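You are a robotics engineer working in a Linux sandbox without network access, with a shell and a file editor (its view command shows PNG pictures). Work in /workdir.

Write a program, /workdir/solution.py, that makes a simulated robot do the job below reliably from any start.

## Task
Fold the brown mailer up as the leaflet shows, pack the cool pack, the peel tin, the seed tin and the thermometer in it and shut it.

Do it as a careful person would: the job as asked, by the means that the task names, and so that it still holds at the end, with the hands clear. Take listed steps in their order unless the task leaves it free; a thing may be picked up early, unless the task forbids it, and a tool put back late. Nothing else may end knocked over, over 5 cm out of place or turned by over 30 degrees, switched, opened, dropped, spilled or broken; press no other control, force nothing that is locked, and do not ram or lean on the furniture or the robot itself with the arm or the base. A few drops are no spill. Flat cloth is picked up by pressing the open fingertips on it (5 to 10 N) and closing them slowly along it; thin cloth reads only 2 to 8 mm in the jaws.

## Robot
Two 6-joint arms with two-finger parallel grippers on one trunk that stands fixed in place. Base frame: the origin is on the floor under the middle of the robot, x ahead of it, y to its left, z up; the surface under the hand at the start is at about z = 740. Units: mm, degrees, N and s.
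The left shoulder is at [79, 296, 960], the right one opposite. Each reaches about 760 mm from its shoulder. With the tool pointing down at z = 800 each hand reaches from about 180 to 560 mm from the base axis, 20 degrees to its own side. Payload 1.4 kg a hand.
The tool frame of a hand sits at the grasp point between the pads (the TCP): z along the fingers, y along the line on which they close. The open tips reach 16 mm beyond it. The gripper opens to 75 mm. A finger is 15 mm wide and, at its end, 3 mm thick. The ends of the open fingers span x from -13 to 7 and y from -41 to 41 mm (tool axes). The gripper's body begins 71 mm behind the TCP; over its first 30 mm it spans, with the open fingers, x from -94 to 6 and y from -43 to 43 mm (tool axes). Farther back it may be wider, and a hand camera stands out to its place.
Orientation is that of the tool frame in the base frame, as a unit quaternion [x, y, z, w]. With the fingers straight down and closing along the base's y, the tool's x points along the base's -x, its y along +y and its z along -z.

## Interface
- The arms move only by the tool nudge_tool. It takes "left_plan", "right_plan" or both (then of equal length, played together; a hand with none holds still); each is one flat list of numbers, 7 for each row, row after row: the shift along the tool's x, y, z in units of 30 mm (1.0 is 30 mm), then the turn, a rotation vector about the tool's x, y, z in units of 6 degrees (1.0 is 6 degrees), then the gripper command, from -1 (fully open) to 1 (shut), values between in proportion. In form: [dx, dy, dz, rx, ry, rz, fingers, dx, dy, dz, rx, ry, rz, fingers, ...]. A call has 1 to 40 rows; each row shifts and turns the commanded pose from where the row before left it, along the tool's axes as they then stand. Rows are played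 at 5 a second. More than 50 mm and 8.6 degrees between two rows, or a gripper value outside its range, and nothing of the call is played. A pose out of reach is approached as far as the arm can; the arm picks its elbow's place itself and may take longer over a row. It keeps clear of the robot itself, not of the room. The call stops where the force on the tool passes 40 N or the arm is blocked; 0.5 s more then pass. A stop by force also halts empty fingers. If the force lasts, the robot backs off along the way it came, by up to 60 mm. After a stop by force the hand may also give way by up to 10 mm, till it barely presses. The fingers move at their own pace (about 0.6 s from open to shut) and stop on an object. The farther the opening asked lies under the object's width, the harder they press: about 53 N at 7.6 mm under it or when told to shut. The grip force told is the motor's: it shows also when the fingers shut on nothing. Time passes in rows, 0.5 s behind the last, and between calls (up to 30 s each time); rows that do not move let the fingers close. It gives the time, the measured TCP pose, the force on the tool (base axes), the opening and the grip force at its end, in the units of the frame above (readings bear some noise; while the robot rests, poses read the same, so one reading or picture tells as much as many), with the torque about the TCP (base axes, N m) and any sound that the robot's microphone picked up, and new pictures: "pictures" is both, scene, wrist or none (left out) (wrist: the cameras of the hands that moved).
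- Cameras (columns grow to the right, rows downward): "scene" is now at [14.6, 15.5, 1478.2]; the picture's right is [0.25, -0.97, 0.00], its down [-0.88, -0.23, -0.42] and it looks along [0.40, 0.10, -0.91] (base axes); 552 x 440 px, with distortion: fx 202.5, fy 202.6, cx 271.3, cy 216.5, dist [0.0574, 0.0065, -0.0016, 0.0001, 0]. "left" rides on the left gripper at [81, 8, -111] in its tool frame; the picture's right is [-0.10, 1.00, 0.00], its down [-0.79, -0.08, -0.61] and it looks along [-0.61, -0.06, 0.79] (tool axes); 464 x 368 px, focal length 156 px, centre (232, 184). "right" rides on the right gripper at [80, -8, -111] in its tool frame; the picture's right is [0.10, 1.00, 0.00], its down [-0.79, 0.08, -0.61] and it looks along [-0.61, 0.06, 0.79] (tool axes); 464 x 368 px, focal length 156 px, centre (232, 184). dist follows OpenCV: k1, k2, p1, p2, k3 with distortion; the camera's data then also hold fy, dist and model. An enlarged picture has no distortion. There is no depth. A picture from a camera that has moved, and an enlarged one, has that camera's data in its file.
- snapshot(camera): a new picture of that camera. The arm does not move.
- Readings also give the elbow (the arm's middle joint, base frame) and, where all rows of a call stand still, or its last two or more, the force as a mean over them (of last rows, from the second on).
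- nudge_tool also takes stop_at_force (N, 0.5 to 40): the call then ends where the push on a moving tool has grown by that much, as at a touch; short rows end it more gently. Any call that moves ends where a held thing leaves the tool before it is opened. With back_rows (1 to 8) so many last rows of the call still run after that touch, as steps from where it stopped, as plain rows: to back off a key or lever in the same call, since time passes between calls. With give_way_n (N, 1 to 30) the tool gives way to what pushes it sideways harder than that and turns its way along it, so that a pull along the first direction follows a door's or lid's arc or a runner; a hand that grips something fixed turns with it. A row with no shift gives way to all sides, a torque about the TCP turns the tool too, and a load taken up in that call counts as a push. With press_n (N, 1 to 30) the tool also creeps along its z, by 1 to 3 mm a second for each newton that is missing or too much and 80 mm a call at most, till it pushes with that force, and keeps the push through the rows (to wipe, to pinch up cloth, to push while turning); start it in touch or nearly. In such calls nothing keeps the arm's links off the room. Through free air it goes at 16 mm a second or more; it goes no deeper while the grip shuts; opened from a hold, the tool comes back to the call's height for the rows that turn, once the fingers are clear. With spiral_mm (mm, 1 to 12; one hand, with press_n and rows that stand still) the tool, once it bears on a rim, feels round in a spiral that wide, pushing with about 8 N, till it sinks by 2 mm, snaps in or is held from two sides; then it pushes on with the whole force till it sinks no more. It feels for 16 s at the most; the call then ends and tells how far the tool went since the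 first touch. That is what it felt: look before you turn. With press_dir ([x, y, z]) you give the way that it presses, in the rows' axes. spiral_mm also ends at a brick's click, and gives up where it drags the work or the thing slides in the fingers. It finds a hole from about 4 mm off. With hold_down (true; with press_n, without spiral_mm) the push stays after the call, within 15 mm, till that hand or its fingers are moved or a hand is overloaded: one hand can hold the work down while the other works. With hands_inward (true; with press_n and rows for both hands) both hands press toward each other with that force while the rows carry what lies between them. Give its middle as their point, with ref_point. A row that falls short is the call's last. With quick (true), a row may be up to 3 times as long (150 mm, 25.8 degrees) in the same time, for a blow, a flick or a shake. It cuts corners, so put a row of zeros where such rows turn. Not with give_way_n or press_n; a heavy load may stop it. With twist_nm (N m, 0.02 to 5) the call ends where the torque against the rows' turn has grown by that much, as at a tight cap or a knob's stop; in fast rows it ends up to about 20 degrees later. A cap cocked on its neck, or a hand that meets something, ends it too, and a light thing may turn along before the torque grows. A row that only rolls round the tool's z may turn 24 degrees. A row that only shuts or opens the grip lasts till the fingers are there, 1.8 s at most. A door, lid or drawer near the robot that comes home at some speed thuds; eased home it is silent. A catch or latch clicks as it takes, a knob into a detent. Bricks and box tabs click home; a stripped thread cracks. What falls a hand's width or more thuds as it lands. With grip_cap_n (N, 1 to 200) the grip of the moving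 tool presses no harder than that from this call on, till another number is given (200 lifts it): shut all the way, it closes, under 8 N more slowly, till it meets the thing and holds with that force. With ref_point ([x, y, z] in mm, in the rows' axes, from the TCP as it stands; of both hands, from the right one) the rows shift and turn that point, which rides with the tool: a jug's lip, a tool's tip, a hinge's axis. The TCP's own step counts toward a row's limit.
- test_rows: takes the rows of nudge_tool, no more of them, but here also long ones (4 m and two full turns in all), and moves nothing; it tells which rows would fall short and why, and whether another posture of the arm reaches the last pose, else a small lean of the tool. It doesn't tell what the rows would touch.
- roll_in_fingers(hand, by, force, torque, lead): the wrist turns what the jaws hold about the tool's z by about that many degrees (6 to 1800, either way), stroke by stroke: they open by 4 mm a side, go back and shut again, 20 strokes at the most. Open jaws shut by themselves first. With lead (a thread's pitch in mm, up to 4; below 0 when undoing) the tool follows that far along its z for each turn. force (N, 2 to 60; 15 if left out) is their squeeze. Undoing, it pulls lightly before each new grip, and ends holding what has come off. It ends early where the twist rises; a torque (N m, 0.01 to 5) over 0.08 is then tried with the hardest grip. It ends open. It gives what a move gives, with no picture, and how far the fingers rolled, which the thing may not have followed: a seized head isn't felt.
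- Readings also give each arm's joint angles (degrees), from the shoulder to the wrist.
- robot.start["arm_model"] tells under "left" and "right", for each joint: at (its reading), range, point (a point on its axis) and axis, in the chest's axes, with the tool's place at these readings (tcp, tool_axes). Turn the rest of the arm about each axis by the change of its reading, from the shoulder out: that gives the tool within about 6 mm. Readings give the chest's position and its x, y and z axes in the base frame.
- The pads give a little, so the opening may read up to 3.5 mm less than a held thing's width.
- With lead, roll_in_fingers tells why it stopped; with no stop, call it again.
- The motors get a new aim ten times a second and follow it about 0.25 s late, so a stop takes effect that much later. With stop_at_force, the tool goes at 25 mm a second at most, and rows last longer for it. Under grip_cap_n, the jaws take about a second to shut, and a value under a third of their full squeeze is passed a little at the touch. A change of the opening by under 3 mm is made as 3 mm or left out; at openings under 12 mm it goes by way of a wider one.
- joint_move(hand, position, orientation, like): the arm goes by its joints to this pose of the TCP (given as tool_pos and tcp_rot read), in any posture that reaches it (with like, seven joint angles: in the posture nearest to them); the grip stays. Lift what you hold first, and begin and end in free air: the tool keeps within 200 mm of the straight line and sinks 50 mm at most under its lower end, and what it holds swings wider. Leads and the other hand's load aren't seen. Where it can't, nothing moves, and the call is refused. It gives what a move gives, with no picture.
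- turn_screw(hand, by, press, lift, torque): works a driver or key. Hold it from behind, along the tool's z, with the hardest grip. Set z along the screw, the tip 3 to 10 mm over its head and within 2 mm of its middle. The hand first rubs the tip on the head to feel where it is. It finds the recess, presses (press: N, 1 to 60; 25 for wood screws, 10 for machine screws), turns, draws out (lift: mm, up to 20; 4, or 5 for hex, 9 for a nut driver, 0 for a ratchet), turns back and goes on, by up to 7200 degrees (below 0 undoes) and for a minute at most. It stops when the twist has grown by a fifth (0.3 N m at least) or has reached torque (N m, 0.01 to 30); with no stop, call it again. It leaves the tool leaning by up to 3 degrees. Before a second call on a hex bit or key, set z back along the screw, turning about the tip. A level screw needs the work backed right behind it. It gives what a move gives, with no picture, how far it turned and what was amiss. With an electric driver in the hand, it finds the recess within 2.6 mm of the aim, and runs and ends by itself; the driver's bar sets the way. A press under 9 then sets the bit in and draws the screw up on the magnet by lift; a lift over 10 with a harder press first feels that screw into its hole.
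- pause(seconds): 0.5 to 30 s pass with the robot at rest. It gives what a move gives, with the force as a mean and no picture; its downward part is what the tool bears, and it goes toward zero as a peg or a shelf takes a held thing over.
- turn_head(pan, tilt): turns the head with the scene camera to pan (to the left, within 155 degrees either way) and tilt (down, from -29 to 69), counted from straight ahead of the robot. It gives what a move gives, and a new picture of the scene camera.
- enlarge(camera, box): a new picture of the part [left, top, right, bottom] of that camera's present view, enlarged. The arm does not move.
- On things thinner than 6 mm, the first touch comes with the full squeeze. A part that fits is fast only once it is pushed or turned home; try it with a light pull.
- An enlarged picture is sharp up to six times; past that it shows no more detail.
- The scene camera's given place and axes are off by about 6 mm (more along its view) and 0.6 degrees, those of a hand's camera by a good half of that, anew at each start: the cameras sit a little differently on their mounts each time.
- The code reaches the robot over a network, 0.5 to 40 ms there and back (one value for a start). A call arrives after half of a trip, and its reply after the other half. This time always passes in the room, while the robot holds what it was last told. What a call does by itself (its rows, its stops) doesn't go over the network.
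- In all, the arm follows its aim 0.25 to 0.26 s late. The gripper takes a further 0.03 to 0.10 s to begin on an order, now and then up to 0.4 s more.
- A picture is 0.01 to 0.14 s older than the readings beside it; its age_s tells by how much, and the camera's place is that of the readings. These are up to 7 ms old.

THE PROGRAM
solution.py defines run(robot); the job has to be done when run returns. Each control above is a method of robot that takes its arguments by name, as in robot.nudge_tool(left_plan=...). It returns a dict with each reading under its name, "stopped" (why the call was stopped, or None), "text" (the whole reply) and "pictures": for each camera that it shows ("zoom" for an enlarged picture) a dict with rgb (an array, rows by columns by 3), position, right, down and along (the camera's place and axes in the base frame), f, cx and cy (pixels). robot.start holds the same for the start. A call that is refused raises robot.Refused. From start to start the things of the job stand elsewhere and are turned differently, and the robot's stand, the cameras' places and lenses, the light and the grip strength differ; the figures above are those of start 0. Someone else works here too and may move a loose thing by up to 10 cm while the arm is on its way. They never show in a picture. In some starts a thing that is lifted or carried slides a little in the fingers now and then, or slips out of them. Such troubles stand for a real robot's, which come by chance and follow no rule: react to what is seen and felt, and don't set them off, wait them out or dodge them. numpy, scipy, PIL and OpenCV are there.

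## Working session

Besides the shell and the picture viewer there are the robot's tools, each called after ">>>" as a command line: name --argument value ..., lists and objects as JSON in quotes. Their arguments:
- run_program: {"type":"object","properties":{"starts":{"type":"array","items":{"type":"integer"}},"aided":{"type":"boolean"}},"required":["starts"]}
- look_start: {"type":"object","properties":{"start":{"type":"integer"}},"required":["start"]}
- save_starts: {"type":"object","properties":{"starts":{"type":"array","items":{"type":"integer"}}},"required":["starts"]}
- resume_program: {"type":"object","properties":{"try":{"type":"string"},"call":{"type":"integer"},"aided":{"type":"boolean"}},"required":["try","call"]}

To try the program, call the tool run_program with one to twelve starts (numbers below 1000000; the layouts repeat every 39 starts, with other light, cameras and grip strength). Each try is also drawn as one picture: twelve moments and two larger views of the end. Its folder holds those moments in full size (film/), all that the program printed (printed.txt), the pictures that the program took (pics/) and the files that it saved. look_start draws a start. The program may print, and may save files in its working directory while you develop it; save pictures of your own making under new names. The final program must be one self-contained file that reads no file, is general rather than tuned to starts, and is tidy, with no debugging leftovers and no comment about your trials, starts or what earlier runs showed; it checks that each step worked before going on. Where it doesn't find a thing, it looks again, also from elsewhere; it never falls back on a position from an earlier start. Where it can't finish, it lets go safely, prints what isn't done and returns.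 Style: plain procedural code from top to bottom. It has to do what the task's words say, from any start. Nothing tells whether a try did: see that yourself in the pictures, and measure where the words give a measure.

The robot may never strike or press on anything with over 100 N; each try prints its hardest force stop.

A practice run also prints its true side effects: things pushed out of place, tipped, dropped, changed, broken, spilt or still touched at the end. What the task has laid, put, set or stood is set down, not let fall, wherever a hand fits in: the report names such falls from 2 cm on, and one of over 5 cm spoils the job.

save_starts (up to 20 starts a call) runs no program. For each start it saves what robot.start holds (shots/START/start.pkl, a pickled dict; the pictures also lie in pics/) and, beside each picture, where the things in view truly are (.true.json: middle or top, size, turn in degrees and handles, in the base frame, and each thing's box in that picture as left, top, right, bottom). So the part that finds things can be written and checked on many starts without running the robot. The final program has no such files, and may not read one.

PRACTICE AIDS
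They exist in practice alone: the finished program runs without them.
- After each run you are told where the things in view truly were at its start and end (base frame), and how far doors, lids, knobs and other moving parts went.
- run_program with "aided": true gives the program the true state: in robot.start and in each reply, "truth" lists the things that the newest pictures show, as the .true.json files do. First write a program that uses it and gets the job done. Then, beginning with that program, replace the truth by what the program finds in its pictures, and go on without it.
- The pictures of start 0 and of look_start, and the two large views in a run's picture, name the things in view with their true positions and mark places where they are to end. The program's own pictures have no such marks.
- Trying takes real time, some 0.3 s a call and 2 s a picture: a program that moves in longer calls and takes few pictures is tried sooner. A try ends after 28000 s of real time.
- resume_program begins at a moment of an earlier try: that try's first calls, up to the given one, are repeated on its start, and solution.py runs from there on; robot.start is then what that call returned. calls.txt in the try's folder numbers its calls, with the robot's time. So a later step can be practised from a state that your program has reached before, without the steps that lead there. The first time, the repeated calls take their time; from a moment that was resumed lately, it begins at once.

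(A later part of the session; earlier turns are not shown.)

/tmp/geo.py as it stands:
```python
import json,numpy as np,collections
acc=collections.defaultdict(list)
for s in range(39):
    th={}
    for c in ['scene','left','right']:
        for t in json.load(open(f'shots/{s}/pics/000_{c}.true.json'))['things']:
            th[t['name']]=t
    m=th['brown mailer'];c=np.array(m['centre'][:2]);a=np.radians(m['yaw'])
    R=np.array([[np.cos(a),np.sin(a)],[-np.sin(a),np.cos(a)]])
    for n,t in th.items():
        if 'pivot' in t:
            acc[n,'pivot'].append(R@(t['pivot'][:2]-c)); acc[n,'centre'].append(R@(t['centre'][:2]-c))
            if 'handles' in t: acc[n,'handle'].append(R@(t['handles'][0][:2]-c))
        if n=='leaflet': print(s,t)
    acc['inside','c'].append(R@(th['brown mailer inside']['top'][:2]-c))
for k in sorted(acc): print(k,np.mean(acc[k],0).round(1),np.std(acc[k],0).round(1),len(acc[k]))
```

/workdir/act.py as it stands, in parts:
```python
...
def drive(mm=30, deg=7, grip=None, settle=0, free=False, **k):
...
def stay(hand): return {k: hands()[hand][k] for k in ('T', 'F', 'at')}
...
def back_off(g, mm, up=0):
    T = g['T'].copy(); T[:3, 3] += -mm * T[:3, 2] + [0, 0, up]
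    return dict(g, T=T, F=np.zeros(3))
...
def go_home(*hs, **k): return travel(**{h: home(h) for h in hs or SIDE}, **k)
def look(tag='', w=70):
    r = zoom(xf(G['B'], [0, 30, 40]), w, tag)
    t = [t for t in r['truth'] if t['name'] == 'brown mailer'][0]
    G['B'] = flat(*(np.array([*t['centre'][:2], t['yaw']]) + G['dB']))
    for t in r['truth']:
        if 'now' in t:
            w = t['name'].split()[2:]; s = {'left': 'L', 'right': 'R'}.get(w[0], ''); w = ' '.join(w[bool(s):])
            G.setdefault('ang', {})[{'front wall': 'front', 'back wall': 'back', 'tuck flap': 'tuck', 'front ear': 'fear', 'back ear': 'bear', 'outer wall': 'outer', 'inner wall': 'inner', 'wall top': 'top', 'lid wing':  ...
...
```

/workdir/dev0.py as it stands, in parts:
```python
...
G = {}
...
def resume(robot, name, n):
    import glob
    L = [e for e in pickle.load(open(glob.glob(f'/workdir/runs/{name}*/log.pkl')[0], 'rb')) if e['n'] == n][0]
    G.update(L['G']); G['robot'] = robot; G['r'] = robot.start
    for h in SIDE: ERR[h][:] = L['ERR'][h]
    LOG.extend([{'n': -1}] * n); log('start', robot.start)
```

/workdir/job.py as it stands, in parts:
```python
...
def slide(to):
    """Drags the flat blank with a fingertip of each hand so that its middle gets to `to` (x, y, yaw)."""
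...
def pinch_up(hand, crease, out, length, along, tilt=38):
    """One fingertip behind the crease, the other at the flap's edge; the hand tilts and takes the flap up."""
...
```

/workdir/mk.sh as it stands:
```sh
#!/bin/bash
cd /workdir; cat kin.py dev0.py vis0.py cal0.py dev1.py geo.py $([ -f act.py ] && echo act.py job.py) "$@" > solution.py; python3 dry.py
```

```bash
cd /workdir && cat kin.py dev0.py vis0.py cal0.py dev1.py
```

```text
import numpy as np
from scipy.spatial.transform import Rotation as Rot

SIDE = {'left': 1.0, 'right': -1.0}
LIMITS = np.array([[-148, 173], [-88, 118], [2, 175], [-88, 88], [2, 178], [-118, 118]], float)

def rot(axis, deg):
    axis = np.asarray(axis, float)
    return Rot.from_rotvec(axis / np.linalg.norm(axis) * np.radians(deg)).as_matrix()

def pose(R, p):
    T = np.eye(4); T[:3, :3] = R; T[:3, 3] = p
    return T

def chain(hand):
    s = SIDE[hand]
    P = np.array([[60, 300 * s, 919], [80, 300 * s, 960], [80, 300 * s, 1224], [20, 300 * s, 1469], [-19.5, 300 * s, 1543], [20, 300 * s, 1543]], float)
    A = np.array([[0, 0, -s], [0, 1, 0], [0, 1, 0], [0, 1, 0], [-s, 0, 0], [0, 1, 0]], float)
    return P, A, pose([[1, 0, 0], [0, 0, -s], [0, s, 0]], [64, 133.7 * s, 1543])

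def fk(hand, q, full=False):
    P, A, T0 = chain(hand)
    T = np.eye(4); pts = []; axs = []
    for j in range(6):
        pts.append(T[:3, :3] @ P[j] + T[:3, 3]); axs.append(T[:3, :3] @ A[j])
        R = rot(A[j], q[j]); T = T @ pose(R, P[j] - R @ P[j])
    return (T @ T0, np.array(pts), np.array(axs)) if full else T @ T0

def ik(hand, T):
    """Joint angles (elbow up) and their least distance from a limit; that is negative out of reach."""
    s = SIDE[hand]
    x, z = T[:3, 0], T[:3, 2]
    W = T[:3, 3] - 166.3 * z - 44 * x - [60, 300 * s, 960]
    az = np.arctan2(W[1], W[0])
    e = np.array([np.cos(az), np.sin(az), 0]); n = np.array([-e[1], e[0], 0])
    pitch = np.arctan2(z @ e, z[2]) % (2 * np.pi)
    q5 = np.degrees(np.arccos(np.clip(-s * (z @ n), -1, 1)))
    r = W @ e - 20 - 74 * np.sin(pitch); h = W[2] - 74 * np.cos(pitch)
    d = np.hypot(r, h); a, b = 264.0, np.hypot(245, 60)
    c = (d * d - a * a - b * b) / (2 * a * b)
    bend = np.arccos(np.clip(c, -1, 1))
    q2 = np.arctan2(r, h) - np.arctan2(b * np.sin(bend), a + b * np.cos(bend))
    q3 = bend + np.arctan2(60, 245)
    a5 = e * np.cos(pitch) - np.array([0, 0, np.sin(pitch)])
    q6 = np.degrees(np.arctan2(-s * (np.cross(a5, x) @ z), a5 @ x))
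    q = np.array([-s * np.degrees(az), np.degrees(q2), np.degrees(q3), np.degrees(pitch - q2 - q3), q5, q6])
    margin = min((q - LIMITS[:, 0]).min(), (LIMITS[:, 1] - q).min(), (a + b - d) / 2)
    return q, margin
import pickle, time, cv2
np.set_printoptions(precision=1, suppress=True, linewidth=160)
G = {}
LOG = []
DOWN = np.diag([-1.0, 1.0, -1.0])

def read(hand, r=None):
    r = r or G['r']
    return pose(Rot.from_quat(r[hand + '_tcp_rot']).as_matrix(), r[hand + '_tool_pos'])

def log(kind, r, **k):
    d = {a: b for a, b in r.items() if a not in ('pictures', 'arm_model')}
    d['pics'] = {c: {a: b for a, b in p.items() if a != 'rgb'} for c, p in r.get('pictures', {}).items()}
    d['kind'] = kind; d['cmd'] = {h: G['cmd'][h].copy() for h in SIDE}; d.update(k); d['n'] = len(LOG); d['G'] = {a: b for a, b in G.items() if a not in ('robot', 'r')}; d['G'] = pickle.loads(pickle.dumps({a: ({x: y for x, y in b.items() if x != 'rgb'} if isinstance(b, dict) else b) for a, b in d['G'].items()})); d['ERR'] = {h: e.copy() for h, e in ERR.items()}
    for c, p in r.get('pictures', {}).items(): cv2.imwrite(f'L{len(LOG):03d}_{c}.png', p['rgb'][..., ::-1])
    LOG.append(d); pickle.dump(LOG, open('log.pkl', 'wb'))

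def init(robot):
    G['robot'] = robot; G['r'] = robot.start
    G['cmd'] = {h: read(h) for h in SIDE}; G['grip'] = {h: 1 - 2 * robot.start[h + '_grip_width'] / 75 for h in SIDE}
    for h in SIDE: G['grip'][h] = float(np.clip(G['grip'][h], -1, 1))
    log('start', robot.start)

def call(name, **k):
    r = getattr(G['robot'], name)(**k)
    if 'left_tool_pos' in r: G['r'] = r
    log(name, r, args=k)
    return r

def between(A, B, t):
    rv = Rot.from_matrix(A[:3, :3].T @ B[:3, :3]).as_rotvec()
    return pose(A[:3, :3] @ Rot.from_rotvec(rv * t).as_matrix(), A[:3, 3] + t * (B[:3, 3] - A[:3, 3]))

def gap(A, B):
    return np.linalg.norm(A[:3, 3] - B[:3, 3]), np.degrees(Rot.from_matrix(A[:3, :3].T @ B[:3, :3]).magnitude())

def dense(hand, way, mm=30, deg=7):
    A = G['cmd'][hand]; out = []
    for B in way:
        d, a = gap(A, B); n = max(1, int(np.ceil(max(d / mm, a / deg))))
        out += [between(A, B, (i + 1) / n) for i in range(n)]; A = B
    return out

def move(mm=30, deg=7, grip=None, settle=0, **k):
    ways = {h: k.pop(h) for h in SIDE if h in k}
    ways = {h: dense(h, w if isinstance(w, list) else [w], mm, deg) for h, w in ways.items()}
    n = max(len(w) for w in ways.values()) + settle
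    for h, w in ways.items():
        w += [w[-1]] * (n - len(w))
        if grip is not None: G['grip'][h] = grip[h] if isinstance(grip, dict) else grip
    pics = k.pop('pictures', None)
    for i in range(0, n, 40):
        plans = {}
        for h, w in ways.items():
            rows = []; A = G['cmd'][h]
            for B in w[i:i + 40]:
                D = np.linalg.inv(A) @ B; A = B
                rows += list(D[:3, 3] / 30) + list(np.degrees(Rot.from_matrix(D[:3, :3]).as_rotvec()) / 6) + [G['grip'][h]]
            plans[h + '_plan'] = [float(x) for x in rows]; G['cmd'][h] = A
        if pics and i + 40 >= n: plans['pictures'] = pics
        r = call('nudge_tool', **plans, **k)
        if r['stopped']:
            print('STOPPED', r['stopped'])
            for h in SIDE: G["cmd"][h] = read(h)
            break
    for l in r['text'].split('\n'):
        if not any(l.startswith(a) for a in ('time', 'left_', 'right_', 'chest', 'head', 'left joints', 'right joints')): print('   NOTE', len(LOG) - 1, l)
    return r

def show(tag, hand):
    r = G['r']; T = read(hand); C = G['cmd'][hand]
    print(f"{len(LOG)-1:3d} {tag:12s} {hand[0]} pos", T[:3, 3], 'err', T[:3, 3] - C[:3, 3], np.degrees(Rot.from_matrix(T[:3, :3] @ C[:3, :3].T).as_rotvec()), 'F', np.array(r[hand + '_contact_force']), 'w', r[hand + '_grip_width'])

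def tool(p, yaw=0, lean=0, toward=0):
    """Pointing down, turned by yaw, then fingers leant by `lean` degrees toward azimuth `toward`."""
    return pose(rot([np.sin(np.radians(toward)), -np.cos(np.radians(toward)), 0], lean) @ rot([0, 0, 1], yaw) @ DOWN, p)

def resume(robot, name, n):
    import glob
    L = [e for e in pickle.load(open(glob.glob(f'/workdir/runs/{name}*/log.pkl')[0], 'rb')) if e['n'] == n][0]
    G.update(L['G']); G['robot'] = robot; G['r'] = robot.start
    for h in SIDE: ERR[h][:] = L['ERR'][h]
    LOG.extend([{'n': -1}] * n); log('start', robot.start)
import cv2
from scipy.ndimage import map_coordinates, gaussian_filter
THICK = 2.8
HALF = [(0, -104), (5.2, -105.4), (9.1, -109.2), (10.5, -114.5), (90, -114.5), (90, -112.3), (117, -110.5), (141.7, -96.3), (141.7, -63.3), (138, -60), (92, -60), (92, -57.7),
        (151.3, -57.7), (151.3, -54.5), (213.5, -51), (213.5, 51), (151.3, 54.5), (151.3, 57.7), (92, 57.7), (92, 60), (138, 60), (141.7, 63.3), (141.7, 96.3), (117, 110.5), (90, 112.3), (90, 114.4),
        (82.2, 114.4), (82.2, 117.5), (93, 120), (104, 126.5), (117, 141), (131, 163.5), (131, 200.5), (82.2, 217.5), (82.2, 224), (77.2, 224), (77.2, 254.5), (75.5, 263), (70.8, 270), (63.6, 274.8), (55.2, 276.5), (0, 276.5)]
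OUTLINE = np.array(HALF + [(-u, v) for u, v in HALF[-2:0:-1]], float)
def samples(poly, step=4.0, least=7):
    P = []; N = []
    for a, b in zip(poly, np.roll(poly, -1, 0)):
        L = np.linalg.norm(b - a)
        if L < least or (abs(a[1] - b[1]) < .1 and 57 < abs(a[1]) < 61): continue
        n = max(1, int(L / step)); t = (b - a) / L
        for i in range(n):
            P.append(a + (b - a) * (i + .5) / n); N.append([t[1], -t[0]])
    return np.array(P), np.array(N)
EP, EN = samples(OUTLINE)
def cam_pose(p):
    R = np.array([p['right'], p['down'], p['along']], float).T
    return pose(Rot.from_matrix(R).as_matrix(), p['position'])
def project(p, C, X):
    d = (X - C[:3, 3]) @ C[:3, :3]
    z = np.maximum(d[..., 2:], 1.0)
    return d[..., :2] / z * p['f'] + [p['cx'] - .5, p['cy'] - .5], d[..., 2]
def twist(x):
    return pose(Rot.from_rotvec(x[3:6]).as_matrix(), x[:3])
def fit_flat(p, C, k=None, ranges=(24, 16, 10, 6, 4, 3, 3)):
    """C: camera pose in the blank's frame (z=0 table)."""
    im = p['rgb'].astype(float)
    s = im.sum(2) + 1
    ratio = (im[..., 0] - im[..., 2]) / s
    if k is None: k = 1.22
    ch = gaussian_filter(im[..., 0] - k * im[..., 2], .6)
    X = np.c_[EP, np.full(len(EP), THICK)]; Xn = X + np.c_[EN, np.zeros(len(EP))] * .5
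    for rg in ranges:
        q, z = project(p, C, X); q2, _ = project(p, C, Xn + 0)
        Xt = X + np.c_[-EN[:, 1], EN[:, 0], np.zeros(len(EP))] * .5
        t = project(p, C, Xt)[0] - q; n = np.c_[t[:, 1], -t[:, 0]]; n /= np.linalg.norm(n, axis=1)[:, None] + 1e-9
        n *= np.sign(((q2 - q) * n).sum(1))[:, None]
        ok = (z > 20) & (q[:, 0] > 3) & (q[:, 1] > 3) & (q[:, 0] < im.shape[1] - 4) & (q[:, 1] < im.shape[0] - 4)
        d = np.arange(-rg - 3, rg + 3.01, .5)
        Q = q[:, None] + n[:, None] * d[None, :, None]
        c = map_coordinates(ch, [Q[..., 1], Q[..., 0]], order=1, mode='nearest')
        lum = map_coordinates(s, [Q[..., 1], Q[..., 0]], order=1, mode='nearest')
        g = c[:, 4:-8] - c[:, 8:-4]
        g = g * (lum[:, 12:] > .45 * lum[:, :-12])
        j = g[:, 1:-1].argmax(1) + 1; i = np.arange(len(j))
        a, b, e = g[i, j - 1], g[i, j], g[i, j + 1]
        off = d[6:-6][j] + .5 * np.clip(.5 * (a - e) / np.minimum(a - 2 * b + e, -1e-6), -1, 1)
        ok &= b > 14
        J = np.stack([((project(p, C @ twist(np.eye(6)[m] * h), X)[0] - q) * n).sum(1) / h for m, h in enumerate([.1] * 3 + [1e-3] * 3)], 1)
        x = np.zeros(6)
        for it in range(8):
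            r = off - J @ x; sc = max(.35, rg / 3 / (1 + it))
            w = ok / (1 + (r / sc) ** 2) ** 2
            H = J.T @ (J * w[:, None]) + np.diag([1e-2] * 3 + [200] * 3) * rg / 10
            x = np.linalg.solve(H, J.T @ (w * off))
        C = C @ twist(x)
    r = off - J @ x; good = ok & (abs(r) < 1)
    return C, good, r, np.linalg.inv(H)
from scipy.optimize import least_squares
TABLE = 740.0
MOUNT = {'left': pose(Rot.from_rotvec([-.496, -.5476, 1.6018]).as_matrix(), [80.45, 7.72, -111.41]),
         'right': pose(Rot.from_rotvec([-.5337, -.4833, 1.4155]).as_matrix(), [80.48, -7.76, -110.64])}
TIPS = np.array([[6, -39, 15.5], [6, 39, 15.5]])
SAG = np.array([0, .02, .13, .55, .7, 1.0])
SPREAD = np.array([1, 1, 1, 2, 2, 2, 3, 3, 3, .35, .35, .35, 1e-3, .04, .1, .3, .4, .5])
ERR = {h: np.zeros(18) for h in SIDE}

def weight_torques(hand, q):
    T, P, A = fk(hand, q, True)
    C = np.array([P[0], (P[1] + P[2]) / 2, (P[2] + P[3]) / 2, P[4], P[5], T[:3, 3] - 100 * T[:3, 2] - 35 * T[:3, 0]])
    m = np.array([0, 1.4, 1.0, .45, .4, .7]) * 9.8e-3
    return np.array([np.cross(m[j:] @ (C[j:] - P[j]), [0, 0, -1]) @ A[j] for j in range(6)])

def joint_error(hand, q, e=None, tau=None):
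    e = ERR[hand] if e is None else e
    return e[:6] + (SAG + e[12:18]) * (weight_torques(hand, q) if tau is None else tau)

def mount(hand, e=None):
    e = ERR[hand] if e is None else e
    return MOUNT[hand] @ twist(np.r_[e[6:9], np.radians(e[9:12])])

def to_true(hand, T):
    q = ik(hand, T)[0]
    return fk(hand, q + joint_error(hand, q))

def to_read(hand, T):
    q = ik(hand, T)[0]
    return fk(hand, q - joint_error(hand, q)) @ np.linalg.inv(fk(hand, q)) @ T

def flat(x, y, yaw):
    return pose(rot([0, 0, 1], yaw), [x, y, TABLE])

def find_tip(p, guess):
    im = cv2.GaussianBlur(p['rgb'].astype(np.float32).mean(2), (0, 0), .8)
    mag = p['f'] / 156.5; w = int(11 * mag)
    x0, y0 = np.round(guess).astype(int); xa, ya = max(x0 - w, 0), max(y0 - w, 0)
    sub = im[ya:y0 + w + 1, xa:x0 + w + 1]
    lo, hi = np.percentile(sub, 4), np.median(sub[:w // 2])
    if hi < lo + 25: return None
    lab = cv2.connectedComponents((sub < (lo + hi) / 2).astype('u1'))[1]
    ids = [i for i in np.unique(lab[-1]) if i]
    if not ids: return None
    ys, xs = np.nonzero(lab == max(ids, key=lambda i: (lab == i).sum()))
    if ys.min() == 0: return None
    return np.array([xa + xs[ys < ys.min() + 2 * mag].mean(), ya + ys.min() - .5])

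def solve_cal(views, tips, blank):
    """views: (hand, q, C, info); tips: (hand, p, px)."""
    taus = [weight_torques(v[0], v[1]) for v in views]
    def res(x):
        e = {'left': x[3:21] * SPREAD, 'right': x[21:39] * SPREAD}; B = flat(*(blank + x[:3] * [12, 12, 2])); out = [x]
        for (h, q, C, W), tau in zip(views, taus):
            E = np.linalg.inv(B @ C) @ fk(h, q + joint_error(h, q, e[h], tau)) @ mount(h, e[h])
            out.append(W @ np.r_[E[:3, 3], Rot.from_matrix(E[:3, :3]).as_rotvec()])
        for h, p, px in tips:
            out.append((project(p, mount(h, e[h]), TIPS)[0] - px).ravel() / (p['f'] / 156.5 * .35))
        return np.concatenate(out)
    s = least_squares(res, np.zeros(39), loss='soft_l1', f_scale=2.5)
    ERR['left'][:] = s.x[3:21] * SPREAD; ERR['right'][:] = s.x[21:39] * SPREAD
    return blank + s.x[:3] * [12, 12, 2], s

def view_weight(cov):
    return np.linalg.inv(np.linalg.cholesky(cov * .6 + np.diag([.5] * 3 + [np.radians(.08)] * 3) ** 2))
def where(hand):
    return to_true(hand, read(hand))
def tipped(p, *a):
    """tool pose whose fingertip end (tool point 0,0,16) is at p"""
    T = tool(p, *a); T[:3, 3] -= 16 * T[:3, 2]; return T
def tip_of(T):
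    return T[:3, 3] + 16 * T[:3, 2]
def go(mm=30, deg=7, **k):
    for h in SIDE:
        if h in k:
            way = k[h] if isinstance(k[h], list) else [k[h]]
            for T in way:
                if ik(h, T)[1] < 1: print('UNREACHABLE', h, T[:3, 3], ik(h, T))
            k[h] = [to_read(h, T) for T in way]
    return move(mm, deg, **k)
def truth_blank():
    t = [t for t in G['r']['truth'] if t['name'] == 'brown mailer'][0]
    return np.array([t['centre'][0], t['centre'][1], t['yaw']])
def angles(r, tag=''):
    t = [t for t in r['truth'] if t['name'] == 'brown mailer'][0]
    ab = lambda n: ''.join(w[0] for w in n.split()[2:])
    print(f'{len(LOG)-1:3d}', tag, 'box', t['centre'], t['yaw'], t['tilt'], {ab(t['name']): t['now'] for t in r['truth'] if 'now' in t and abs(t['now']) > .5})
def zoom(X, w=60, tag=''):
    p = G['scene']
    d = np.array(X) - p['position']; q = np.array([d @ p['right'], d @ p['down']]) / (d @ p['along']) * p['f'] + [p['cx'], p['cy']]
    r = call('enlarge', camera='scene', box=[q[0] - w, q[1] - w * .797, q[0] + w, q[1] + w * .797])
    if 'truth' in r: angles(r, tag)
    return r
def st(tag, hand, B=None):
    T = where(hand); C = to_true(hand, G['cmd'][hand]); Bi = np.linalg.inv(G['B'])
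    print(f"{len(LOG)-1:3d} {tag:10s} {hand[0]} tip", tip_of(Bi @ T), 'cmd', tip_of(Bi @ C), 'F', Bi[:3, :3] @ G['r'][hand + '_contact_force'], 'w', G['r'][hand + '_grip_width'])
def calibrate(blank):
    views = []; tips = []; B = flat(*blank)
    for h in SIDE:
        s = SIDE[h]; home = G['cmd'][h].copy(); zs = []
        for i, (dx, dy, hz, yaw, lean, tw) in enumerate([(0, 90, 850, -10, 10, -40), (20, 0, 820, -70, 25, -70), (-30, 30, 820, 30, 20, -20), (0, 70, 830, -110, 25, -100), (30, -10, 850, -30, 35, -50)]):
            T = tool([blank[0] + dx, blank[1] + s * dy, hz], s * yaw, lean, s * tw)
            r = go(**{h: T}, mm=45, deg=8, pictures='wrist', settle=1, grip=-1)
            p = r['pictures'][h]
            C, good, res, cov = fit_flat(p, np.linalg.inv(B) @ where(h) @ mount(h))
            print('view', h, good.sum(), res[good].std().round(2))
            views.append((h, ik(h, read(h))[0], C, view_weight(cov)))
            if i in (1, 2, 3):
                z = call('enlarge', camera=h, box=[168, 113, 296, 214.5])['pictures']['zoom']; zs.append(z['rgb'])
        z['rgb'] = np.max(zs, 0)
        px = [find_tip(z, g) for g in project(z, MOUNT[h], TIPS)[0]]
        print(px); tips.append((h, z, np.array(px)))
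        move(**{h: home}, mm=45, deg=8)
    b, s = solve_cal(views, tips, blank)
    pickle.dump((views, tips, blank), open('cal.pkl', 'wb'))
    print('blank', b, 'cost', s.cost); print(repr(ERR['left'].round(3).tolist()), repr(ERR['right'].round(3).tolist()))
    return b

def axes(z, x=None, y=None):
    z = np.array(z, float); z /= np.linalg.norm(z)
    if x is None: x = np.cross(y, z)
    x = np.array(x, float); x -= z * (x @ z); x /= np.linalg.norm(x)
    return np.array([x, np.cross(z, x), z]).T
def at(R, p, point=(0, 0, 16)):
    """pose in the box frame -> base frame; tool point `point` is at p"""
    return G['B'] @ pose(R, np.array(p, float) - R @ np.array(point, float))
def sn(a): return np.sin(np.radians(a))
def cs(a): return np.cos(np.radians(a))
STIFF = np.array([200, 330, 250, 27, 30, 10.]) * np.pi / 180
def pushing(hand, T, F, point=(0, 0, 16)):
    """aim that makes the tool at pose T exert force F (box axes) at the tool point"""
    q = ik(hand, T)[0]; _, P, A = fk(hand, q, True); c = (T @ [*point, 1])[:3]
    tau = (np.cross((c - P) / 1e3, G['B'][:3, :3] @ np.array(F, float)) * A).sum(1)
    return fk(hand, q + tau / STIFF)
def pt(hand, point=(0, 0, 16)):
    return (np.linalg.inv(G['B']) @ where(hand) @ [*point, 1])[:3]
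def pp(tag, hand, point=(0, 0, 16)):
    print(len(LOG) - 1, tag, hand[0], pt(hand, point), 'F', G['B'][:3, :3].T @ G['r'][hand + '_contact_force'], 'w', G['r'][hand + '_grip_width'])
def retruth():
    t = truth_blank(); G['B'] = flat(*(t + G['dB']))
def hzoom(hand, point=(0, 37.5, 16), w=40, tag=''):
    q = project({'f': 156.5, 'cx': 232, 'cy': 184}, mount(hand), np.array(point, float))[0]
    r = call('enlarge', camera=hand, box=[q[0] - w, q[1] - w * .793, q[0] + w, q[1] + w * .793])
    if 'truth' in r:
        try: angles(r, tag)
        except IndexError: print(len(LOG) - 1, tag, {t['name'][13:]: t['now'] for t in r['truth'] if 'now' in t})
    return r
```

```bash
cd /workdir && cat geo.py act.py job.py e6.py
```

```text
from scipy.spatial import ConvexHull
def mirror(P): return [(-u, v) for u, v in P][::-1]
def flipv(P): return [(u, -v) for u, v in P][::-1]
EAR = [(90, 60), (138, 60), (141.7, 63.3), (141.7, 96.3), (117, 110.5), (90, 112.3)]
WING = [(82.2, 117.5), (93, 120), (104, 126.5), (117, 141), (131, 163.5), (131, 200.5), (82.2, 217.5)]
TUCK = [(77.2, 224), (77.2, 254.5), (75.5, 263), (70.8, 270), (63.6, 274.8), (55.2, 276.5)]
def rect(u0, u1, v0, v1): return [(u0, v0), (u1, v0), (u1, v1), (u0, v1)]
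# name: parent, point on the crease, way out from it, outline in the flat blank
PANELS = {'base': (None, None, None, rect(-93.2, 93.2, -56.5, 56.5)),
          'front': ('base', (0, -56.5), (0, -1), rect(-90, 90, -114.5, -56.5)),
          'back': ('base', (0, 56.5), (0, 1), rect(-90, 90, 56.5, 114.4)),
          'lid': ('back', (0, 114.4), (0, 1), rect(-82.2, 82.2, 114.4, 224)),
          'tuck': ('lid', (0, 224), (0, 1), TUCK + mirror(TUCK))}
for s, n in ((1, 'R'), (-1, 'L')):
    m = (lambda P: P) if s > 0 else mirror
    PANELS['fear' + n] = ('front', (90 * s, 0), (s, 0), m(flipv(EAR)))
    PANELS['bear' + n] = ('back', (90 * s, 0), (s, 0), m(EAR))
    PANELS['outer' + n] = ('base', (93.2 * s, 0), (s, 0), m(rect(93.2, 151.3, -57.7, 57.7)))
    PANELS['top' + n] = ('outer' + n, (151.3 * s, 0), (s, 0), m(rect(151.3, 158.1, -54.5, 54.5)))
    PANELS['inner' + n] = ('top' + n, (158.1 * s, 0), (s, 0), m([(158.1, -54.2), (213.5, -51), (213.5, 51), (158.1, 54.2)]))
    PANELS['wing' + n] = ('lid', (82.2 * s, 0), (s, 0), m(WING))
def frames(ang):
    F = {'base': np.eye(4)}
    for n, (par, c, d, _) in PANELS.items():
        if par:
            R = rot([d[1], -d[0], 0], ang.get(n, 0)); c = np.array([*c, 1.4])
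            F[n] = F[par] @ pose(R, c - R @ c)
    return F
def xf(T, P): return np.asarray(P, float) @ T[:3, :3].T + T[:3, 3]
class Hull:
    def __init__(s, V, step=6):
        s.V = np.array(V, float); h = ConvexHull(s.V); s.E = np.unique(h.equations.round(6), axis=0); s.tri = h.simplices
        ed = set()
        for i, t in enumerate(h.simplices):
            for k in range(3):
                if abs(h.equations[i, :3] @ h.equations[h.neighbors[i, k], :3]) < .9999: ed.add(tuple(sorted(np.delete(t, k))))
        s.edges = list(ed); s.N = h.equations[:, :3]
        s.P = np.concatenate([np.linspace(s.V[a], s.V[b], 2 + int(np.linalg.norm(s.V[a] - s.V[b]) / step)) for a, b in ed])
    def dist(s, X): return (X @ s.E[:, :3].T + s.E[:, 3]).max(1)
def block(x0, x1, y0, y1, z0, z1): return [(x, y, z) for x in (x0, x1) for y in (y0, y1) for z in (z0, z1)]
def drum(c, ax, r, a, b, n=10):
    ax = np.array(ax, float); ax /= np.linalg.norm(ax); e = np.cross(ax, [.3, .5, .81]); e /= np.linalg.norm(e); f = np.cross(ax, e)
    return [np.array(c) + ax * t + r * (e * np.cos(k * 2 * np.pi / n) + f * np.sin(k * 2 * np.pi / n)) for t in (a, b) for k in range(n)]
FSEC = [(16, -6, 3), (0, -15, 5.5), (-20, -38, 10), (-33, -50, 16), (-56, -92, 28)]
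FING = [[Hull([(x, s * y, z) for z, x0, t in FSEC[i:i + 2] for x in (x0, 6.5) for y in (0, t)], 4) for i in range(4)] for s in (-1, 1)]
BODY = [Hull(block(-94, 6, -43, 43, -101, -56)), Hull(drum((-44, 0, 0), (0, 0, 1), 32, -200, -101)), Hull(block(67, 97, -22, 22, -130, -96)), Hull(block(0, 70, -8, 8, -128, -108))]
PH = {n: Hull([(u, v, z) for u, v in p[3] for z in (0, 2.8)], 4) for n, p in PANELS.items()}
def hand_parts(T, w):
    out = [(f'fing{i}', h, T @ pose(np.eye(3), [0, s * w / 2, 0])) for s, hs in zip((-1, 1), FING) for i, h in enumerate(hs)]
    return out + [(n, h, T) for n, h in zip(('body', 'motor', 'cam', 'rod'), BODY)]
def arm_parts(hand, T):
    q = ik(hand, T)[0]; _, P, A = fk(hand, q, True); out = []
    for n, a, b, r in (('upper', P[1], P[2], 42), ('fore', P[2], P[3], 40), ('wrist', P[3], P[5], 40)):
        out.append((n, Hull(drum(a, b - a, r, -r * .8, np.linalg.norm(b - a) + r * .8, 8), 15), np.eye(4)))
    return out
def box_parts(B, ang): return [(n, PH[n], B @ F) for n, F in frames(ang).items()]
def clearance(A, B):
    out = {}
    for n, h, T in A:
        for m, g, S in B:
            D = np.linalg.inv(S) @ T
            d = min(g.dist(xf(D, h.P)).min(), h.dist(xf(np.linalg.inv(D), g.P)).min())
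            out[n, m] = min(d, out.get((n, m), 1e9))
    return out
def closest(A, B, k=3, lim=1e9):
    c = sorted(clearance(A, B).items(), key=lambda t: t[1])[:k]
    return ' '.join(f'{a}/{b}:{d:.0f}' for (a, b), d in c if d < lim)
def render(groups, B, views=((0, 89.9), (0, 5), (90, 5), (40, 30)), size=420, scale=.85, centre=(0, 20, 70)):
    ims = []; Bi = np.linalg.inv(B)
    for az, el in views:
        R = (rot([0, 0, 1], az) @ rot([1, 0, 0], 90 - el)); im = np.full((size, size, 3), 255, 'u1'); zb = np.full((size, size), -1e9)
        for parts, col in groups:
            for n, h, T in parts:
                V = (xf(Bi @ T, h.V) - centre) @ R; N = h.N @ (Bi @ T)[:3, :3].T @ R
                Q = np.c_[size / 2 + V[:, 0] * scale, size / 2 - V[:, 1] * scale]
                for t, nn in zip(h.tri, N):
                    if nn[2] < .02: continue
                    m = np.zeros((size, size), 'u1'); cv2.fillConvexPoly(m, np.round(Q[t] * 16).astype('i4'), 1, shift=4); ys, xs = np.nonzero(m)
                    z = np.clip(V[t[0], 2] - (nn[0] * (xs - Q[t[0], 0]) - nn[1] * (ys - Q[t[0], 1])) / scale / nn[2], V[t, 2].min(), V[t, 2].max()); ok = z > zb[ys, xs]
                    zb[ys[ok], xs[ok]] = z[ok]; im[ys[ok], xs[ok]] = np.array(col) * (.65 + .35 * (nn @ [.4, .5, .77]))
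        ims.append(im)
    return np.hstack(ims)
def aim(lean, toward, roll=0):
    """Fingers leant from straight down toward azimuth `toward`; at roll 0 the camera trails, underneath."""
    return rot([0, 0, 1], toward) @ rot([0, -1, 0], lean) @ rot([0, 0, 1], roll) @ DOWN
def lowest(R, w):
    C = np.array(block(-6, 6.5, -w / 2 - 3, w / 2 + 3, 16, 16)); z = C @ R[2]
    return C[z < z.min() + 1.0].mean(0)
def mind(A, B): return min(clearance(A, B).values())
PLAY = np.array([.12, .3, .12, .55, .6, .55])
TIP = (0, 0, 16)
def hands():
    if 'H' not in G:
        G['H'] = {h: dict(T=to_true(h, G['cmd'][h]), F=np.zeros(3), at=np.array(TIP, float), lag=np.zeros(6), q=ik(h, G['cmd'][h])[0], trim=np.zeros(6)) for h in SIDE}
    return G['H']
def goal(R, p, point=TIP, F=(0, 0, 0)):
    """Tool axes R and tool point `point` at p, pushing with F; all in the box's frame."""
    return dict(T=at(R, p, point), F=G['B'][:3, :3] @ np.array(F, float), at=np.array(point, float))
def command(hand, g):
    H = hands()[hand]; q = ik(hand, g['T'])[0]; _, P, A = fk(hand, q, True)
    tau = (np.cross((xf(g['T'], g['at']) - P) / 1e3, g['F']) * A).sum(1)
    q = q - joint_error(hand, q)
    H['lag'] = np.clip(H['lag'] + (q - H['q']) / .4, -1, 1); H['q'] = q
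    return fk(hand, q + tau / STIFF + PLAY * H['lag'] + H['trim'])
def blend(a, b, t):
    c = a['at'] + t * (b['at'] - a['at']); S = pose(np.eye(3), b['at'])
    return dict(T=between(a['T'] @ S, b['T'] @ S, t) @ np.linalg.inv(S), F=a['F'] + t * (b['F'] - a['F']), at=c)
def swing(hand, a, b, t):
    qa, qb = ik(hand, a['T'])[0], ik(hand, b['T'])[0]
    return dict(b, T=fk(hand, qa + t * (qb - qa)), F=a['F'] + t * (b['F'] - a['F'])) if t < 1 else b
def drive(mm=30, deg=7, grip=None, settle=0, free=False, **k):
    ways = {h: k.pop(h) for h in SIDE if h in k}; ways = {h: w if isinstance(w, list) else [w] for h, w in ways.items()}
    legs = max(len(w) for w in ways.values()); rows = {h: [] for h in ways}; H = hands()
    for i in range(legs):
        to = {h: w[min(i, len(w) - 1)] for h, w in ways.items()}; n = 1
        for h, g in to.items():
            d, a = gap(H[h]['T'], g['T']); n = max(n, int(np.ceil(max(d / mm, a / deg, np.linalg.norm(g['F'] - H[h]['F']) / 8))))
            if ik(h, g['T'])[1] < 1: print('UNREACHABLE', h, g['T'][:3, 3], ik(h, g['T']))
        for h, g in to.items():
            a = dict(H[h]); rows[h] += [command(h, swing(h, a, g, (j + 1) / n) if free else blend(a, g, (j + 1) / n)) for j in range(n)]; H[h].update(g)
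    G['free'] = free
    r = move(48, 8.5, grip, settle, **rows, **k)
    if r['stopped']:
        for h in SIDE: H[h].update(T=where(h), F=np.zeros(3), q=ik(h, read(h))[0], trim=np.zeros(6))
    return r
def stay(hand): return {k: hands()[hand][k] for k in ('T', 'F', 'at')}
def miss(hand):
    g = hands()[hand]
    return xf(g['T'], g['at']) - xf(where(hand), g['at'])
def give(hand):
    """mm per N at the hand's working point."""
    g = hands()[hand]; _, P, A = fk(hand, ik(hand, g['T'])[0], True)
    J = np.cross(A, xf(g['T'], g['at']) - P)
    return J.T @ (J / (STIFF * 180 / np.pi)[:, None]) / 1e3
def insist(hand, tol=2.0, times=3, most=15):
    for i in range(times):
        e = miss(hand)
        if np.linalg.norm(e) < tol: break
        g = stay(hand); F = g['F'] + np.linalg.solve(give(hand), e) * .9
        drive(**{hand: dict(g, F=F * min(1, most / np.linalg.norm(F)))})
def sh(tag, hand):
    g = hands()[hand]; Ri = G['B'][:3, :3].T
    print(len(LOG) - 1, tag, hand[0], pt(hand, g['at']), 'miss', Ri @ miss(hand), 'ff', Ri @ g['F'], 'F', Ri @ G['r'][hand + '_contact_force'], 'w', G['r'][hand + '_grip_width'])

def back_off(g, mm, up=0):
    T = g['T'].copy(); T[:3, 3] += -mm * T[:3, 2] + [0, 0, up]
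    return dict(g, T=T, F=np.zeros(3))
def home(hand):
    s = SIDE[hand]
    return dict(T=pose(aim(20, -35 * s), [290, 300 * s, 900]), F=np.zeros(3), at=np.array(TIP, float))
def travel(**k): return drive(42, 7.5, free=True, **k)
def go_home(*hs, **k): return travel(**{h: home(h) for h in hs or SIDE}, **k)
def look(tag='', w=70):
    r = zoom(xf(G['B'], [0, 30, 40]), w, tag)
    t = [t for t in r['truth'] if t['name'] == 'brown mailer'][0]
    G['B'] = flat(*(np.array([*t['centre'][:2], t['yaw']]) + G['dB']))
    for t in r['truth']:
        if 'now' in t:
            w = t['name'].split()[2:]; s = {'left': 'L', 'right': 'R'}.get(w[0], ''); w = ' '.join(w[bool(s):])
            G.setdefault('ang', {})[{'front wall': 'front', 'back wall': 'back', 'tuck flap': 'tuck', 'front ear': 'fear', 'back ear': 'bear', 'outer wall': 'outer', 'inner wall': 'inner', 'wall top': 'top', 'lid wing': 'wing'}.get(w, w) + s] = t['now']
def pose2(B): return np.array([B[0, 3], B[1, 3], np.degrees(np.arctan2(B[1, 0], B[0, 0]))])
UP = np.array([0, 0, 1.0])
def slide(to):
    """Drags the flat blank with a fingertip of each hand so that its middle gets to `to` (x, y, yaw)."""
    mid = np.array([0, 60, THICK]); B = G['B']; c = xf(B, mid); yaw = pose2(B)[2]
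    turn = to[2] - yaw; c1 = np.array([to[0], to[1], c[2]])
    def tips(c, a, z, f):
        out = {}
        for h, s in SIDE.items():
            R = aim(30, -55 * s, 0); p = lowest(R, 0); w = c + s * 90 * np.array([-sn(a), cs(a), 0]) + [0, 0, z]
            out[h] = dict(T=pose(R, w - R @ p), F=np.array([0, 0, -f]), at=p)
        return out
    travel(**tips(c, -turn / 2, 30, 0), grip=1)
    way = [tips(c, -turn / 2, 6, 0), tips(c, -turn / 2, -1, 0), tips(c, -turn / 2, 0, 9)]
    drive(mm=8, **{h: [w[h] for w in way] for h in SIDE})
    way = [tips(c1, -turn / 2, 0, 9)] + [tips(c1, a, 0, 9) for a in np.linspace(-turn / 2, turn / 2, 9)]
    drive(mm=12, **{h: [w[h] for w in way] for h in SIDE})
    for h in SIDE: sh('slid', h)
    way = [tips(c1, turn / 2, 3, 0), tips(c1, turn / 2, 30, 0)]
    drive(mm=12, **{h: [w[h] for w in way] for h in SIDE})
    G['B'] = pose(rot(UP, to[2]), c1 - rot(UP, to[2]) @ mid)

def pinch_up(hand, crease, out, length, along, tilt=38):
    """One fingertip behind the crease, the other at the flap's edge; the hand tilts and takes the flap up."""
    c, d = np.array([*crease, THICK]), np.array([*out, 0.0])
    R = lambda t: axes(sn(t) * d - cs(t) * UP, x=along)
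    side = np.sign(R(0)[:, 1] @ d); spare = (75 - length) / 2
    mid = lambda z, f: goal(R(-2.5), c + d * length / 2 + UP * (z - 1.4), TIP, -f * UP)
    travel(**{hand: mid(35, 0)}, grip=-1); drive(**{hand: mid(8, 0)}, mm=10); sh('over', hand)
    drive(**{hand: [mid(-1, 0), mid(0, 20)]}, mm=5); sh('down', hand)
    w = drive(**{hand: stay(hand)}, grip=1, settle=5, grip_cap_n=22)[hand + '_grip_width']
    heel = (0, -side * (length / 2 + 1), 16)
    tilted = lambda t, f, z=0: goal(R(t), c - d + UP * z, heel, -f * UP)
    w1 = drive(**{hand: [tilted(0, 22), tilted(tilt, 22)]}, deg=3)[hand + '_grip_width']; sh(f'tilted {w}', hand)
    drive(**{hand: [tilted(tilt / 3, 15), tilted(tilt / 3, 0)]}, deg=5)
    drive(**{hand: tilted(tilt / 3, 0, 2)}, grip=-1, settle=2, grip_cap_n=200)
    drive(**{hand: tilted(tilt / 3, 0, 50)})
    return w1 > length - 9

def hold(hand, R, spot, force=22):
    p = lowest(R, 0); g = lambda z, f: goal(R, [*spot, THICK + z], p, -f * UP)
    travel(**{hand: back_off(g(50, 0), 40)}, grip=1)
    drive(**{hand: [g(8, 0), g(-1, 0), g(0, force)]}, mm=10); sh('hold', hand)
def let_go(hand):
    g = stay(hand)
    drive(**{hand: [back_off(g, 0, 3), back_off(g, 40, 50)]}, mm=20)

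def pusher(out, along, lean):
    """Shut fingers that point in over the crease, and the upper corner of their tips."""
    R = axes(-sn(lean) * np.array([*out, 0.0]) - cs(lean) * UP, x=along)
    return R, (0, 3 * np.sign(R[2, 1]), 16)
def on_flap(crease, out, a, r, lean, along, f=0):
    d = np.array([*out, 0.0]); e, n = cs(a) * d + sn(a) * UP, cs(a) * UP - sn(a) * d
    R, p = pusher(out, along, lean)
    return goal(R, np.array([*crease, 1.4]) + r * e - 1.4 * n, p, f * n)
def run(robot):
    resume(robot,'012',19);G['dB']=np.array([0,-2.5,0]);x0=330
    look();go_home()
    slide([x0,0,-36]);go_home();look()
    slide([x0,0,0]);go_home();look()
    X=[-1,0,0]
    print(pinch_up('right',(-30,-56.5),(0,-1),58,X));go_home('right');look()
    print(pinch_up('left',(-10,224),(0,1),52.5,X));go_home('left');look()
```

```bash
cd /workdir && cat dry.py lib.py e5.py e7.py mont.py; ls runs; ls start0 start0/pics
```

```text
import sys,os,glob,pickle,re,io,contextlib
src=open('/workdir/solution.py').read(); os.chdir('/workdir/tmp'); S={}; exec(src.replace("pickle.dump(LOG, open('log.pkl', 'wb'))","pass"),S)
import numpy as np
Rot=S['Rot']
m=re.search(r"resume\(robot, ?'(\d+)', ?(\d+)\)",src.split('def run(')[-1])
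LL=[e for e in pickle.load(open(glob.glob(f'/workdir/runs/{m[1]}*/log.pkl')[0],'rb')) if 0<=e['n']<=int(m[2])]
L=LL[-1]; tr=[e['truth'] for e in LL if 'truth' in e]
class R:
    class Refused(Exception): pass
    def __init__(s):
        s.start=s.r={k:v for k,v in L.items() if k not in('G','ERR','cmd','pics','kind','n','args')}; s.T={h:L['cmd'][h].copy() for h in S['SIDE']}; s.n=int(m[2]); s.r['pictures']={}
        if tr: s.r['truth']=tr[-1]
    def out(s):
        s.n+=1; s.r=dict(s.r,stopped=None,text='time')
        for h,T in s.T.items(): s.r[h+'_tool_pos']=T[:3,3].tolist(); s.r[h+'_tcp_rot']=Rot.from_matrix(T[:3,:3]).as_quat().tolist()
        return s.r
    def nudge_tool(s,**k):
        s.r=dict(s.r); worst={}; n=max(len(k.get(h+'_plan',[])) for h in s.T)//7; near=(99,)
        for i in range(n):
            for h in s.T:
                if h+'_plan' not in k: continue
                r=np.array(k[h+'_plan'][7*i:7*i+7])
                if np.linalg.norm(r[:3])*30>50 or np.linalg.norm(r[3:6])*6>8.6: print('!! row too long',s.n+1,r,file=sys.stderr)
                s.T[h]=s.T[h]@S['pose'](Rot.from_rotvec(np.radians(r[3:6]*6)).as_matrix(),r[:3]*30); s.r[h+'_grip_width']=(1-r[6])*37.5 if k.get('grip_cap_n',200)>100 and not (r[6]==1 and s.r[h+'_grip_width']==55) else 55
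                q,mg=S['ik'](h,s.T[h])
                if mg<worst.get(h,(3,))[0]: worst[h]=(round(mg),q.round().tolist())
            if i%3==0 or i==n-1:
                P={h:S['hand_parts'](S['to_true'](h,s.T[h]),s.r[h+'_grip_width']) for h in s.T}
                if np.linalg.norm(s.T['left'][:3,3]-s.T['right'][:3,3])<330:
                    c=S['clearance'](P['left'],P['right']); a=min(c,key=c.get); near=min(near,(round(c[a]),a,i))
                for h in P:
                    if S['G'].get('free') and h+'_plan' in k:
                        c=S['clearance'](P[h]+S['arm_parts'](h,s.T[h]),S['box_parts'](S['G']['B'],S['G'].get('ang',{}))); a=min(c,key=c.get)
                        if c[a]<worst.get(h+'box',(6,))[0]: worst[h+'box']=(round(c[a]),a,i)
                    z=min((S['xf'](T,hh.V)[:,2].min()-740,nm) for nm,hh,T in P[h] if nm[:4]!='fing' or nm>'fing1')
                    if z[0]<6 and h+'_plan' in k: worst[h+'low']=(round(z[0]),z[1])
        if near[0]<10: worst['hands']=near
        if worst: print('!!',s.n+1,worst,file=sys.stderr)
        return s.out()
    def __getattr__(s,a): return lambda **k: s.out()
S['DRY']=True
if 'look' in S: S['look']=lambda *a,**k: S['call']('snapshot')
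o=io.StringIO()
with contextlib.redirect_stdout(o if len(sys.argv)<2 else sys.stdout): r=R(); S['run'](r)
print('dry run ok, calls',r.n)
for f in ('kin','dev0','vis0','cal0','dev1','geo','act','job'): exec(open(f'/workdir/{f}.py').read())
def scene(B, ang, L=None, R=None, wl=0, wr=0, out=None):
    g=[(box_parts(B,ang),(90,150,210))]; P={}
    for h,T,w,c in (('left',L,wl,(220,140,90)),('right',R,wr,(110,200,110))):
        if T is None: continue
        P[h]=hand_parts(T,w)+arm_parts(h,T); g.append((P[h],c)); q,m=ik(h,T)
        low=min(xf(S,hh.V)[:,2].min() for n,hh,S in P[h] if n!='fing0')-740
        print(h[0],'margin %.0f'%m,q.round(),'low %.0f'%low,'| box',closest(P[h],g[0][0],4,25))
    if len(P)==2: print('  hands',closest(P['left'],P['right']))
    im=render(g,B) if out else None
    if out: cv2.imwrite(out,im)
    return im
def run(robot):
    resume(robot,'012',21);B=G['B'];G['dB']=np.array([0,-2.5,0])
    RL=axes([sn(15),-sn(25),-cs(30)],x=[-1,0,0])
    go(left=[at(axes([sn(30),0,-cs(30)],x=[0,-1,0]),[-55,20,20]),at(RL,[-10,30,30])])
    go(left=at(RL,[22,35,12]));go(left=pushing('left',at(RL,[22,35,3.5]),[0,0,-18]),mm=5);pp('hold','left')
    for lean,S in ((0,6),(12,6),(25,6),(12,12)):
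        zoom(B[:3,3],50);retruth()
        RR=axes([0,sn(lean),-cs(lean)],x=[1,0,0]);pad=(0,37.5,16);zc=3*sn(lean)+.3
        P=lambda v,z,F:pushing('right',at(RR,[22,v,z],pad),F,pad)
        go(right=P(-119,25,[0,0,0]),grip=-1);pp('above','right',pad)
        go(right=P(-117,zc,[0,0,-3.5]),mm=6);pp('down','right',pad)
        go(right=P(-114.5,zc,[0,S+3,-2.5]),mm=4);pp('edge','right',pad)
        arc=lambda a:P(-56.5-58*cs(a),zc+58*sn(a),[0,S*cs(a)+2*sn(a),-S*sn(a)+2*cs(a)])
        go(right=[arc(a) for a in range(0,21,5)],mm=8);pp('20','right',pad);r=zoom(B[:3,3],50,f'lean {lean} S {S}')
        if max(abs(t.get('now',0)) for t in r['truth'])>5:
            go(right=[arc(a) for a in range(25,51,5)],mm=8);pp('50','right',pad);r=zoom(B[:3,3],50)
            if max(abs(t.get('now',0)) for t in r['truth'])>5: break
    else: return
    P=lambda v,z:at(RR,[22,v,z],pad)
    go(right=P(-135,40));zoom(B[:3,3],50,'released')
def run(robot):
    resume(robot,'020',26);B=G['B'];np.set_printoptions(precision=2)
    T={'left':pose(aim(30,-60,0),[380,130,830]),'right':pose(aim(30,60,0),[380,-130,830])}
    move(**T);q0={h:ik(h,T[h])[0] for h in SIDE}
    def to(d):
        move(**{h:fk(h,q0[h]+d)@np.linalg.inv(fk(h,q0[h]))@T[h] for h in SIDE})
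        print(f'{d:5.2f}',*[ik(h,read(h))[0]-q0[h] for h in SIDE],np.array(G['r']['left_contact_force']))
    for d in [0,.5,1,1.5,2,3,2.5,2,1.5,1,.5,0,-1,-.5,0,.5,1,4,-4,0,0]: to(d)
    call('pause',seconds=5);print('     ',*[ik(h,read(h))[0]-q0[h] for h in SIDE])
import sys,cv2,numpy as np
# usage: mont.py out cols scale [r] files...
out=sys.argv[1];cols=int(sys.argv[2]);sc=float(sys.argv[3]);fs=sys.argv[4:]
rot=False
if fs[0]=='r': rot=True;fs=fs[1:]
ims=[]
for f in fs:
    im=cv2.imread(f)
    if rot: im=im[::-1,::-1].copy()
    im=cv2.resize(im,None,fx=sc,fy=sc,interpolation=cv2.INTER_AREA if sc<1 else cv2.INTER_CUBIC)
    cv2.putText(im,f.split('/')[-1][:-4],(3,14),0,0.5,(0,255,255),1)
    ims.append(im)
h=max(i.shape[0] for i in ims);w=max(i.shape[1] for i in ims)
rows=(len(ims)+cols-1)//cols
M=np.zeros((rows*h,cols*w,3),np.uint8)
for k,i in enumerate(ims): M[k//cols*h:k//cols*h+i.shape[0],k%cols*w:k%cols*w+i.shape[1]]=i
cv2.imwrite(out,M)
003_start0
004_start0
005_start0
006_start24
007_start24
008_start24
009_start24
010_start24
011_start24
012_start24
013_start24
014_start24
015_start24
016_start24
017_start24
018_start24
019_start24
020_start24
021_start24
022_start24
023_start24
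024_start24
025_start24
start0:
pics

start0/pics:
000_left.json
000_left.png
000_right.json
000_right.png
000_scene.json
000_scene.png
```

View /workdir/start0/pics/000_scene.png

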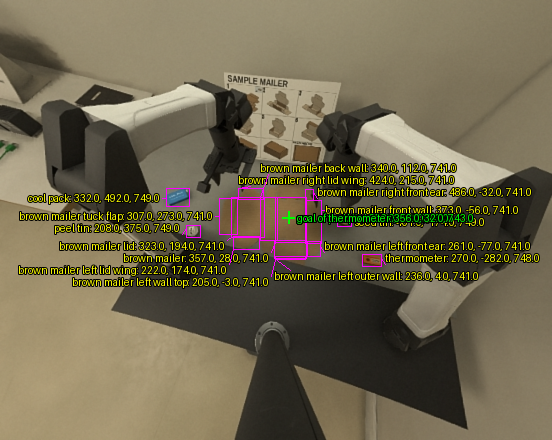

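```bash
cd /workdir && cat > e6.py <<'EOF'
def run(robot):
    resume(robot,'012',20);G['dB']=np.array([0,-2.5,0]);x0=330
    drive(left=back_off(stay('left'),0,60));go_home();look()
    slide([x0,0,-36]);go_home();look()
    slide([x0,0,0]);go_home();look()
    X=[-1,0,0]
    print(pinch_up('right',(-30,-56.5),(0,-1),58,X));go_home('right');look()
    print(pinch_up('left',(-10,224),(0,1),52.5,X));go_home('left');look()
EOF
./mk.sh e6.py; cat runs/012_start24/calls.txt | cut -c1-150 | head -30
```

```text
dry run ok, calls 55
1 3.2 s nudge_tool
2 5.8 s nudge_tool
3 6.0 s enlarge
4 9.4 s nudge_tool
5 9.5 s enlarge
6 13.9 s nudge_tool
7 14.0 s enlarge
8 16.8 s nudge_tool
9 20.1 s nudge_tool
10 22.8 s nudge_tool
11 25.2 s nudge_tool
12 25.4 s enlarge
13 28.8 s nudge_tool
14 28.9 s enlarge
15 33.3 s nudge_tool
16 33.5 s enlarge
17 36.3 s nudge_tool
18 39.4 s nudge_tool
19 43.2 s turn_head
20 47.3 s nudge_tool
21 48.6 s nudge_tool
22 52.4 s nudge_tool
23 54.1 s nudge_tool
24 55.3 s nudge_tool
25 56.2 s nudge_tool
26 56.3 s enlarge
27 57.5 s nudge_tool
28 57.6 s enlarge
29 58.8 s nudge_tool
30 58.8 s enlarge
```

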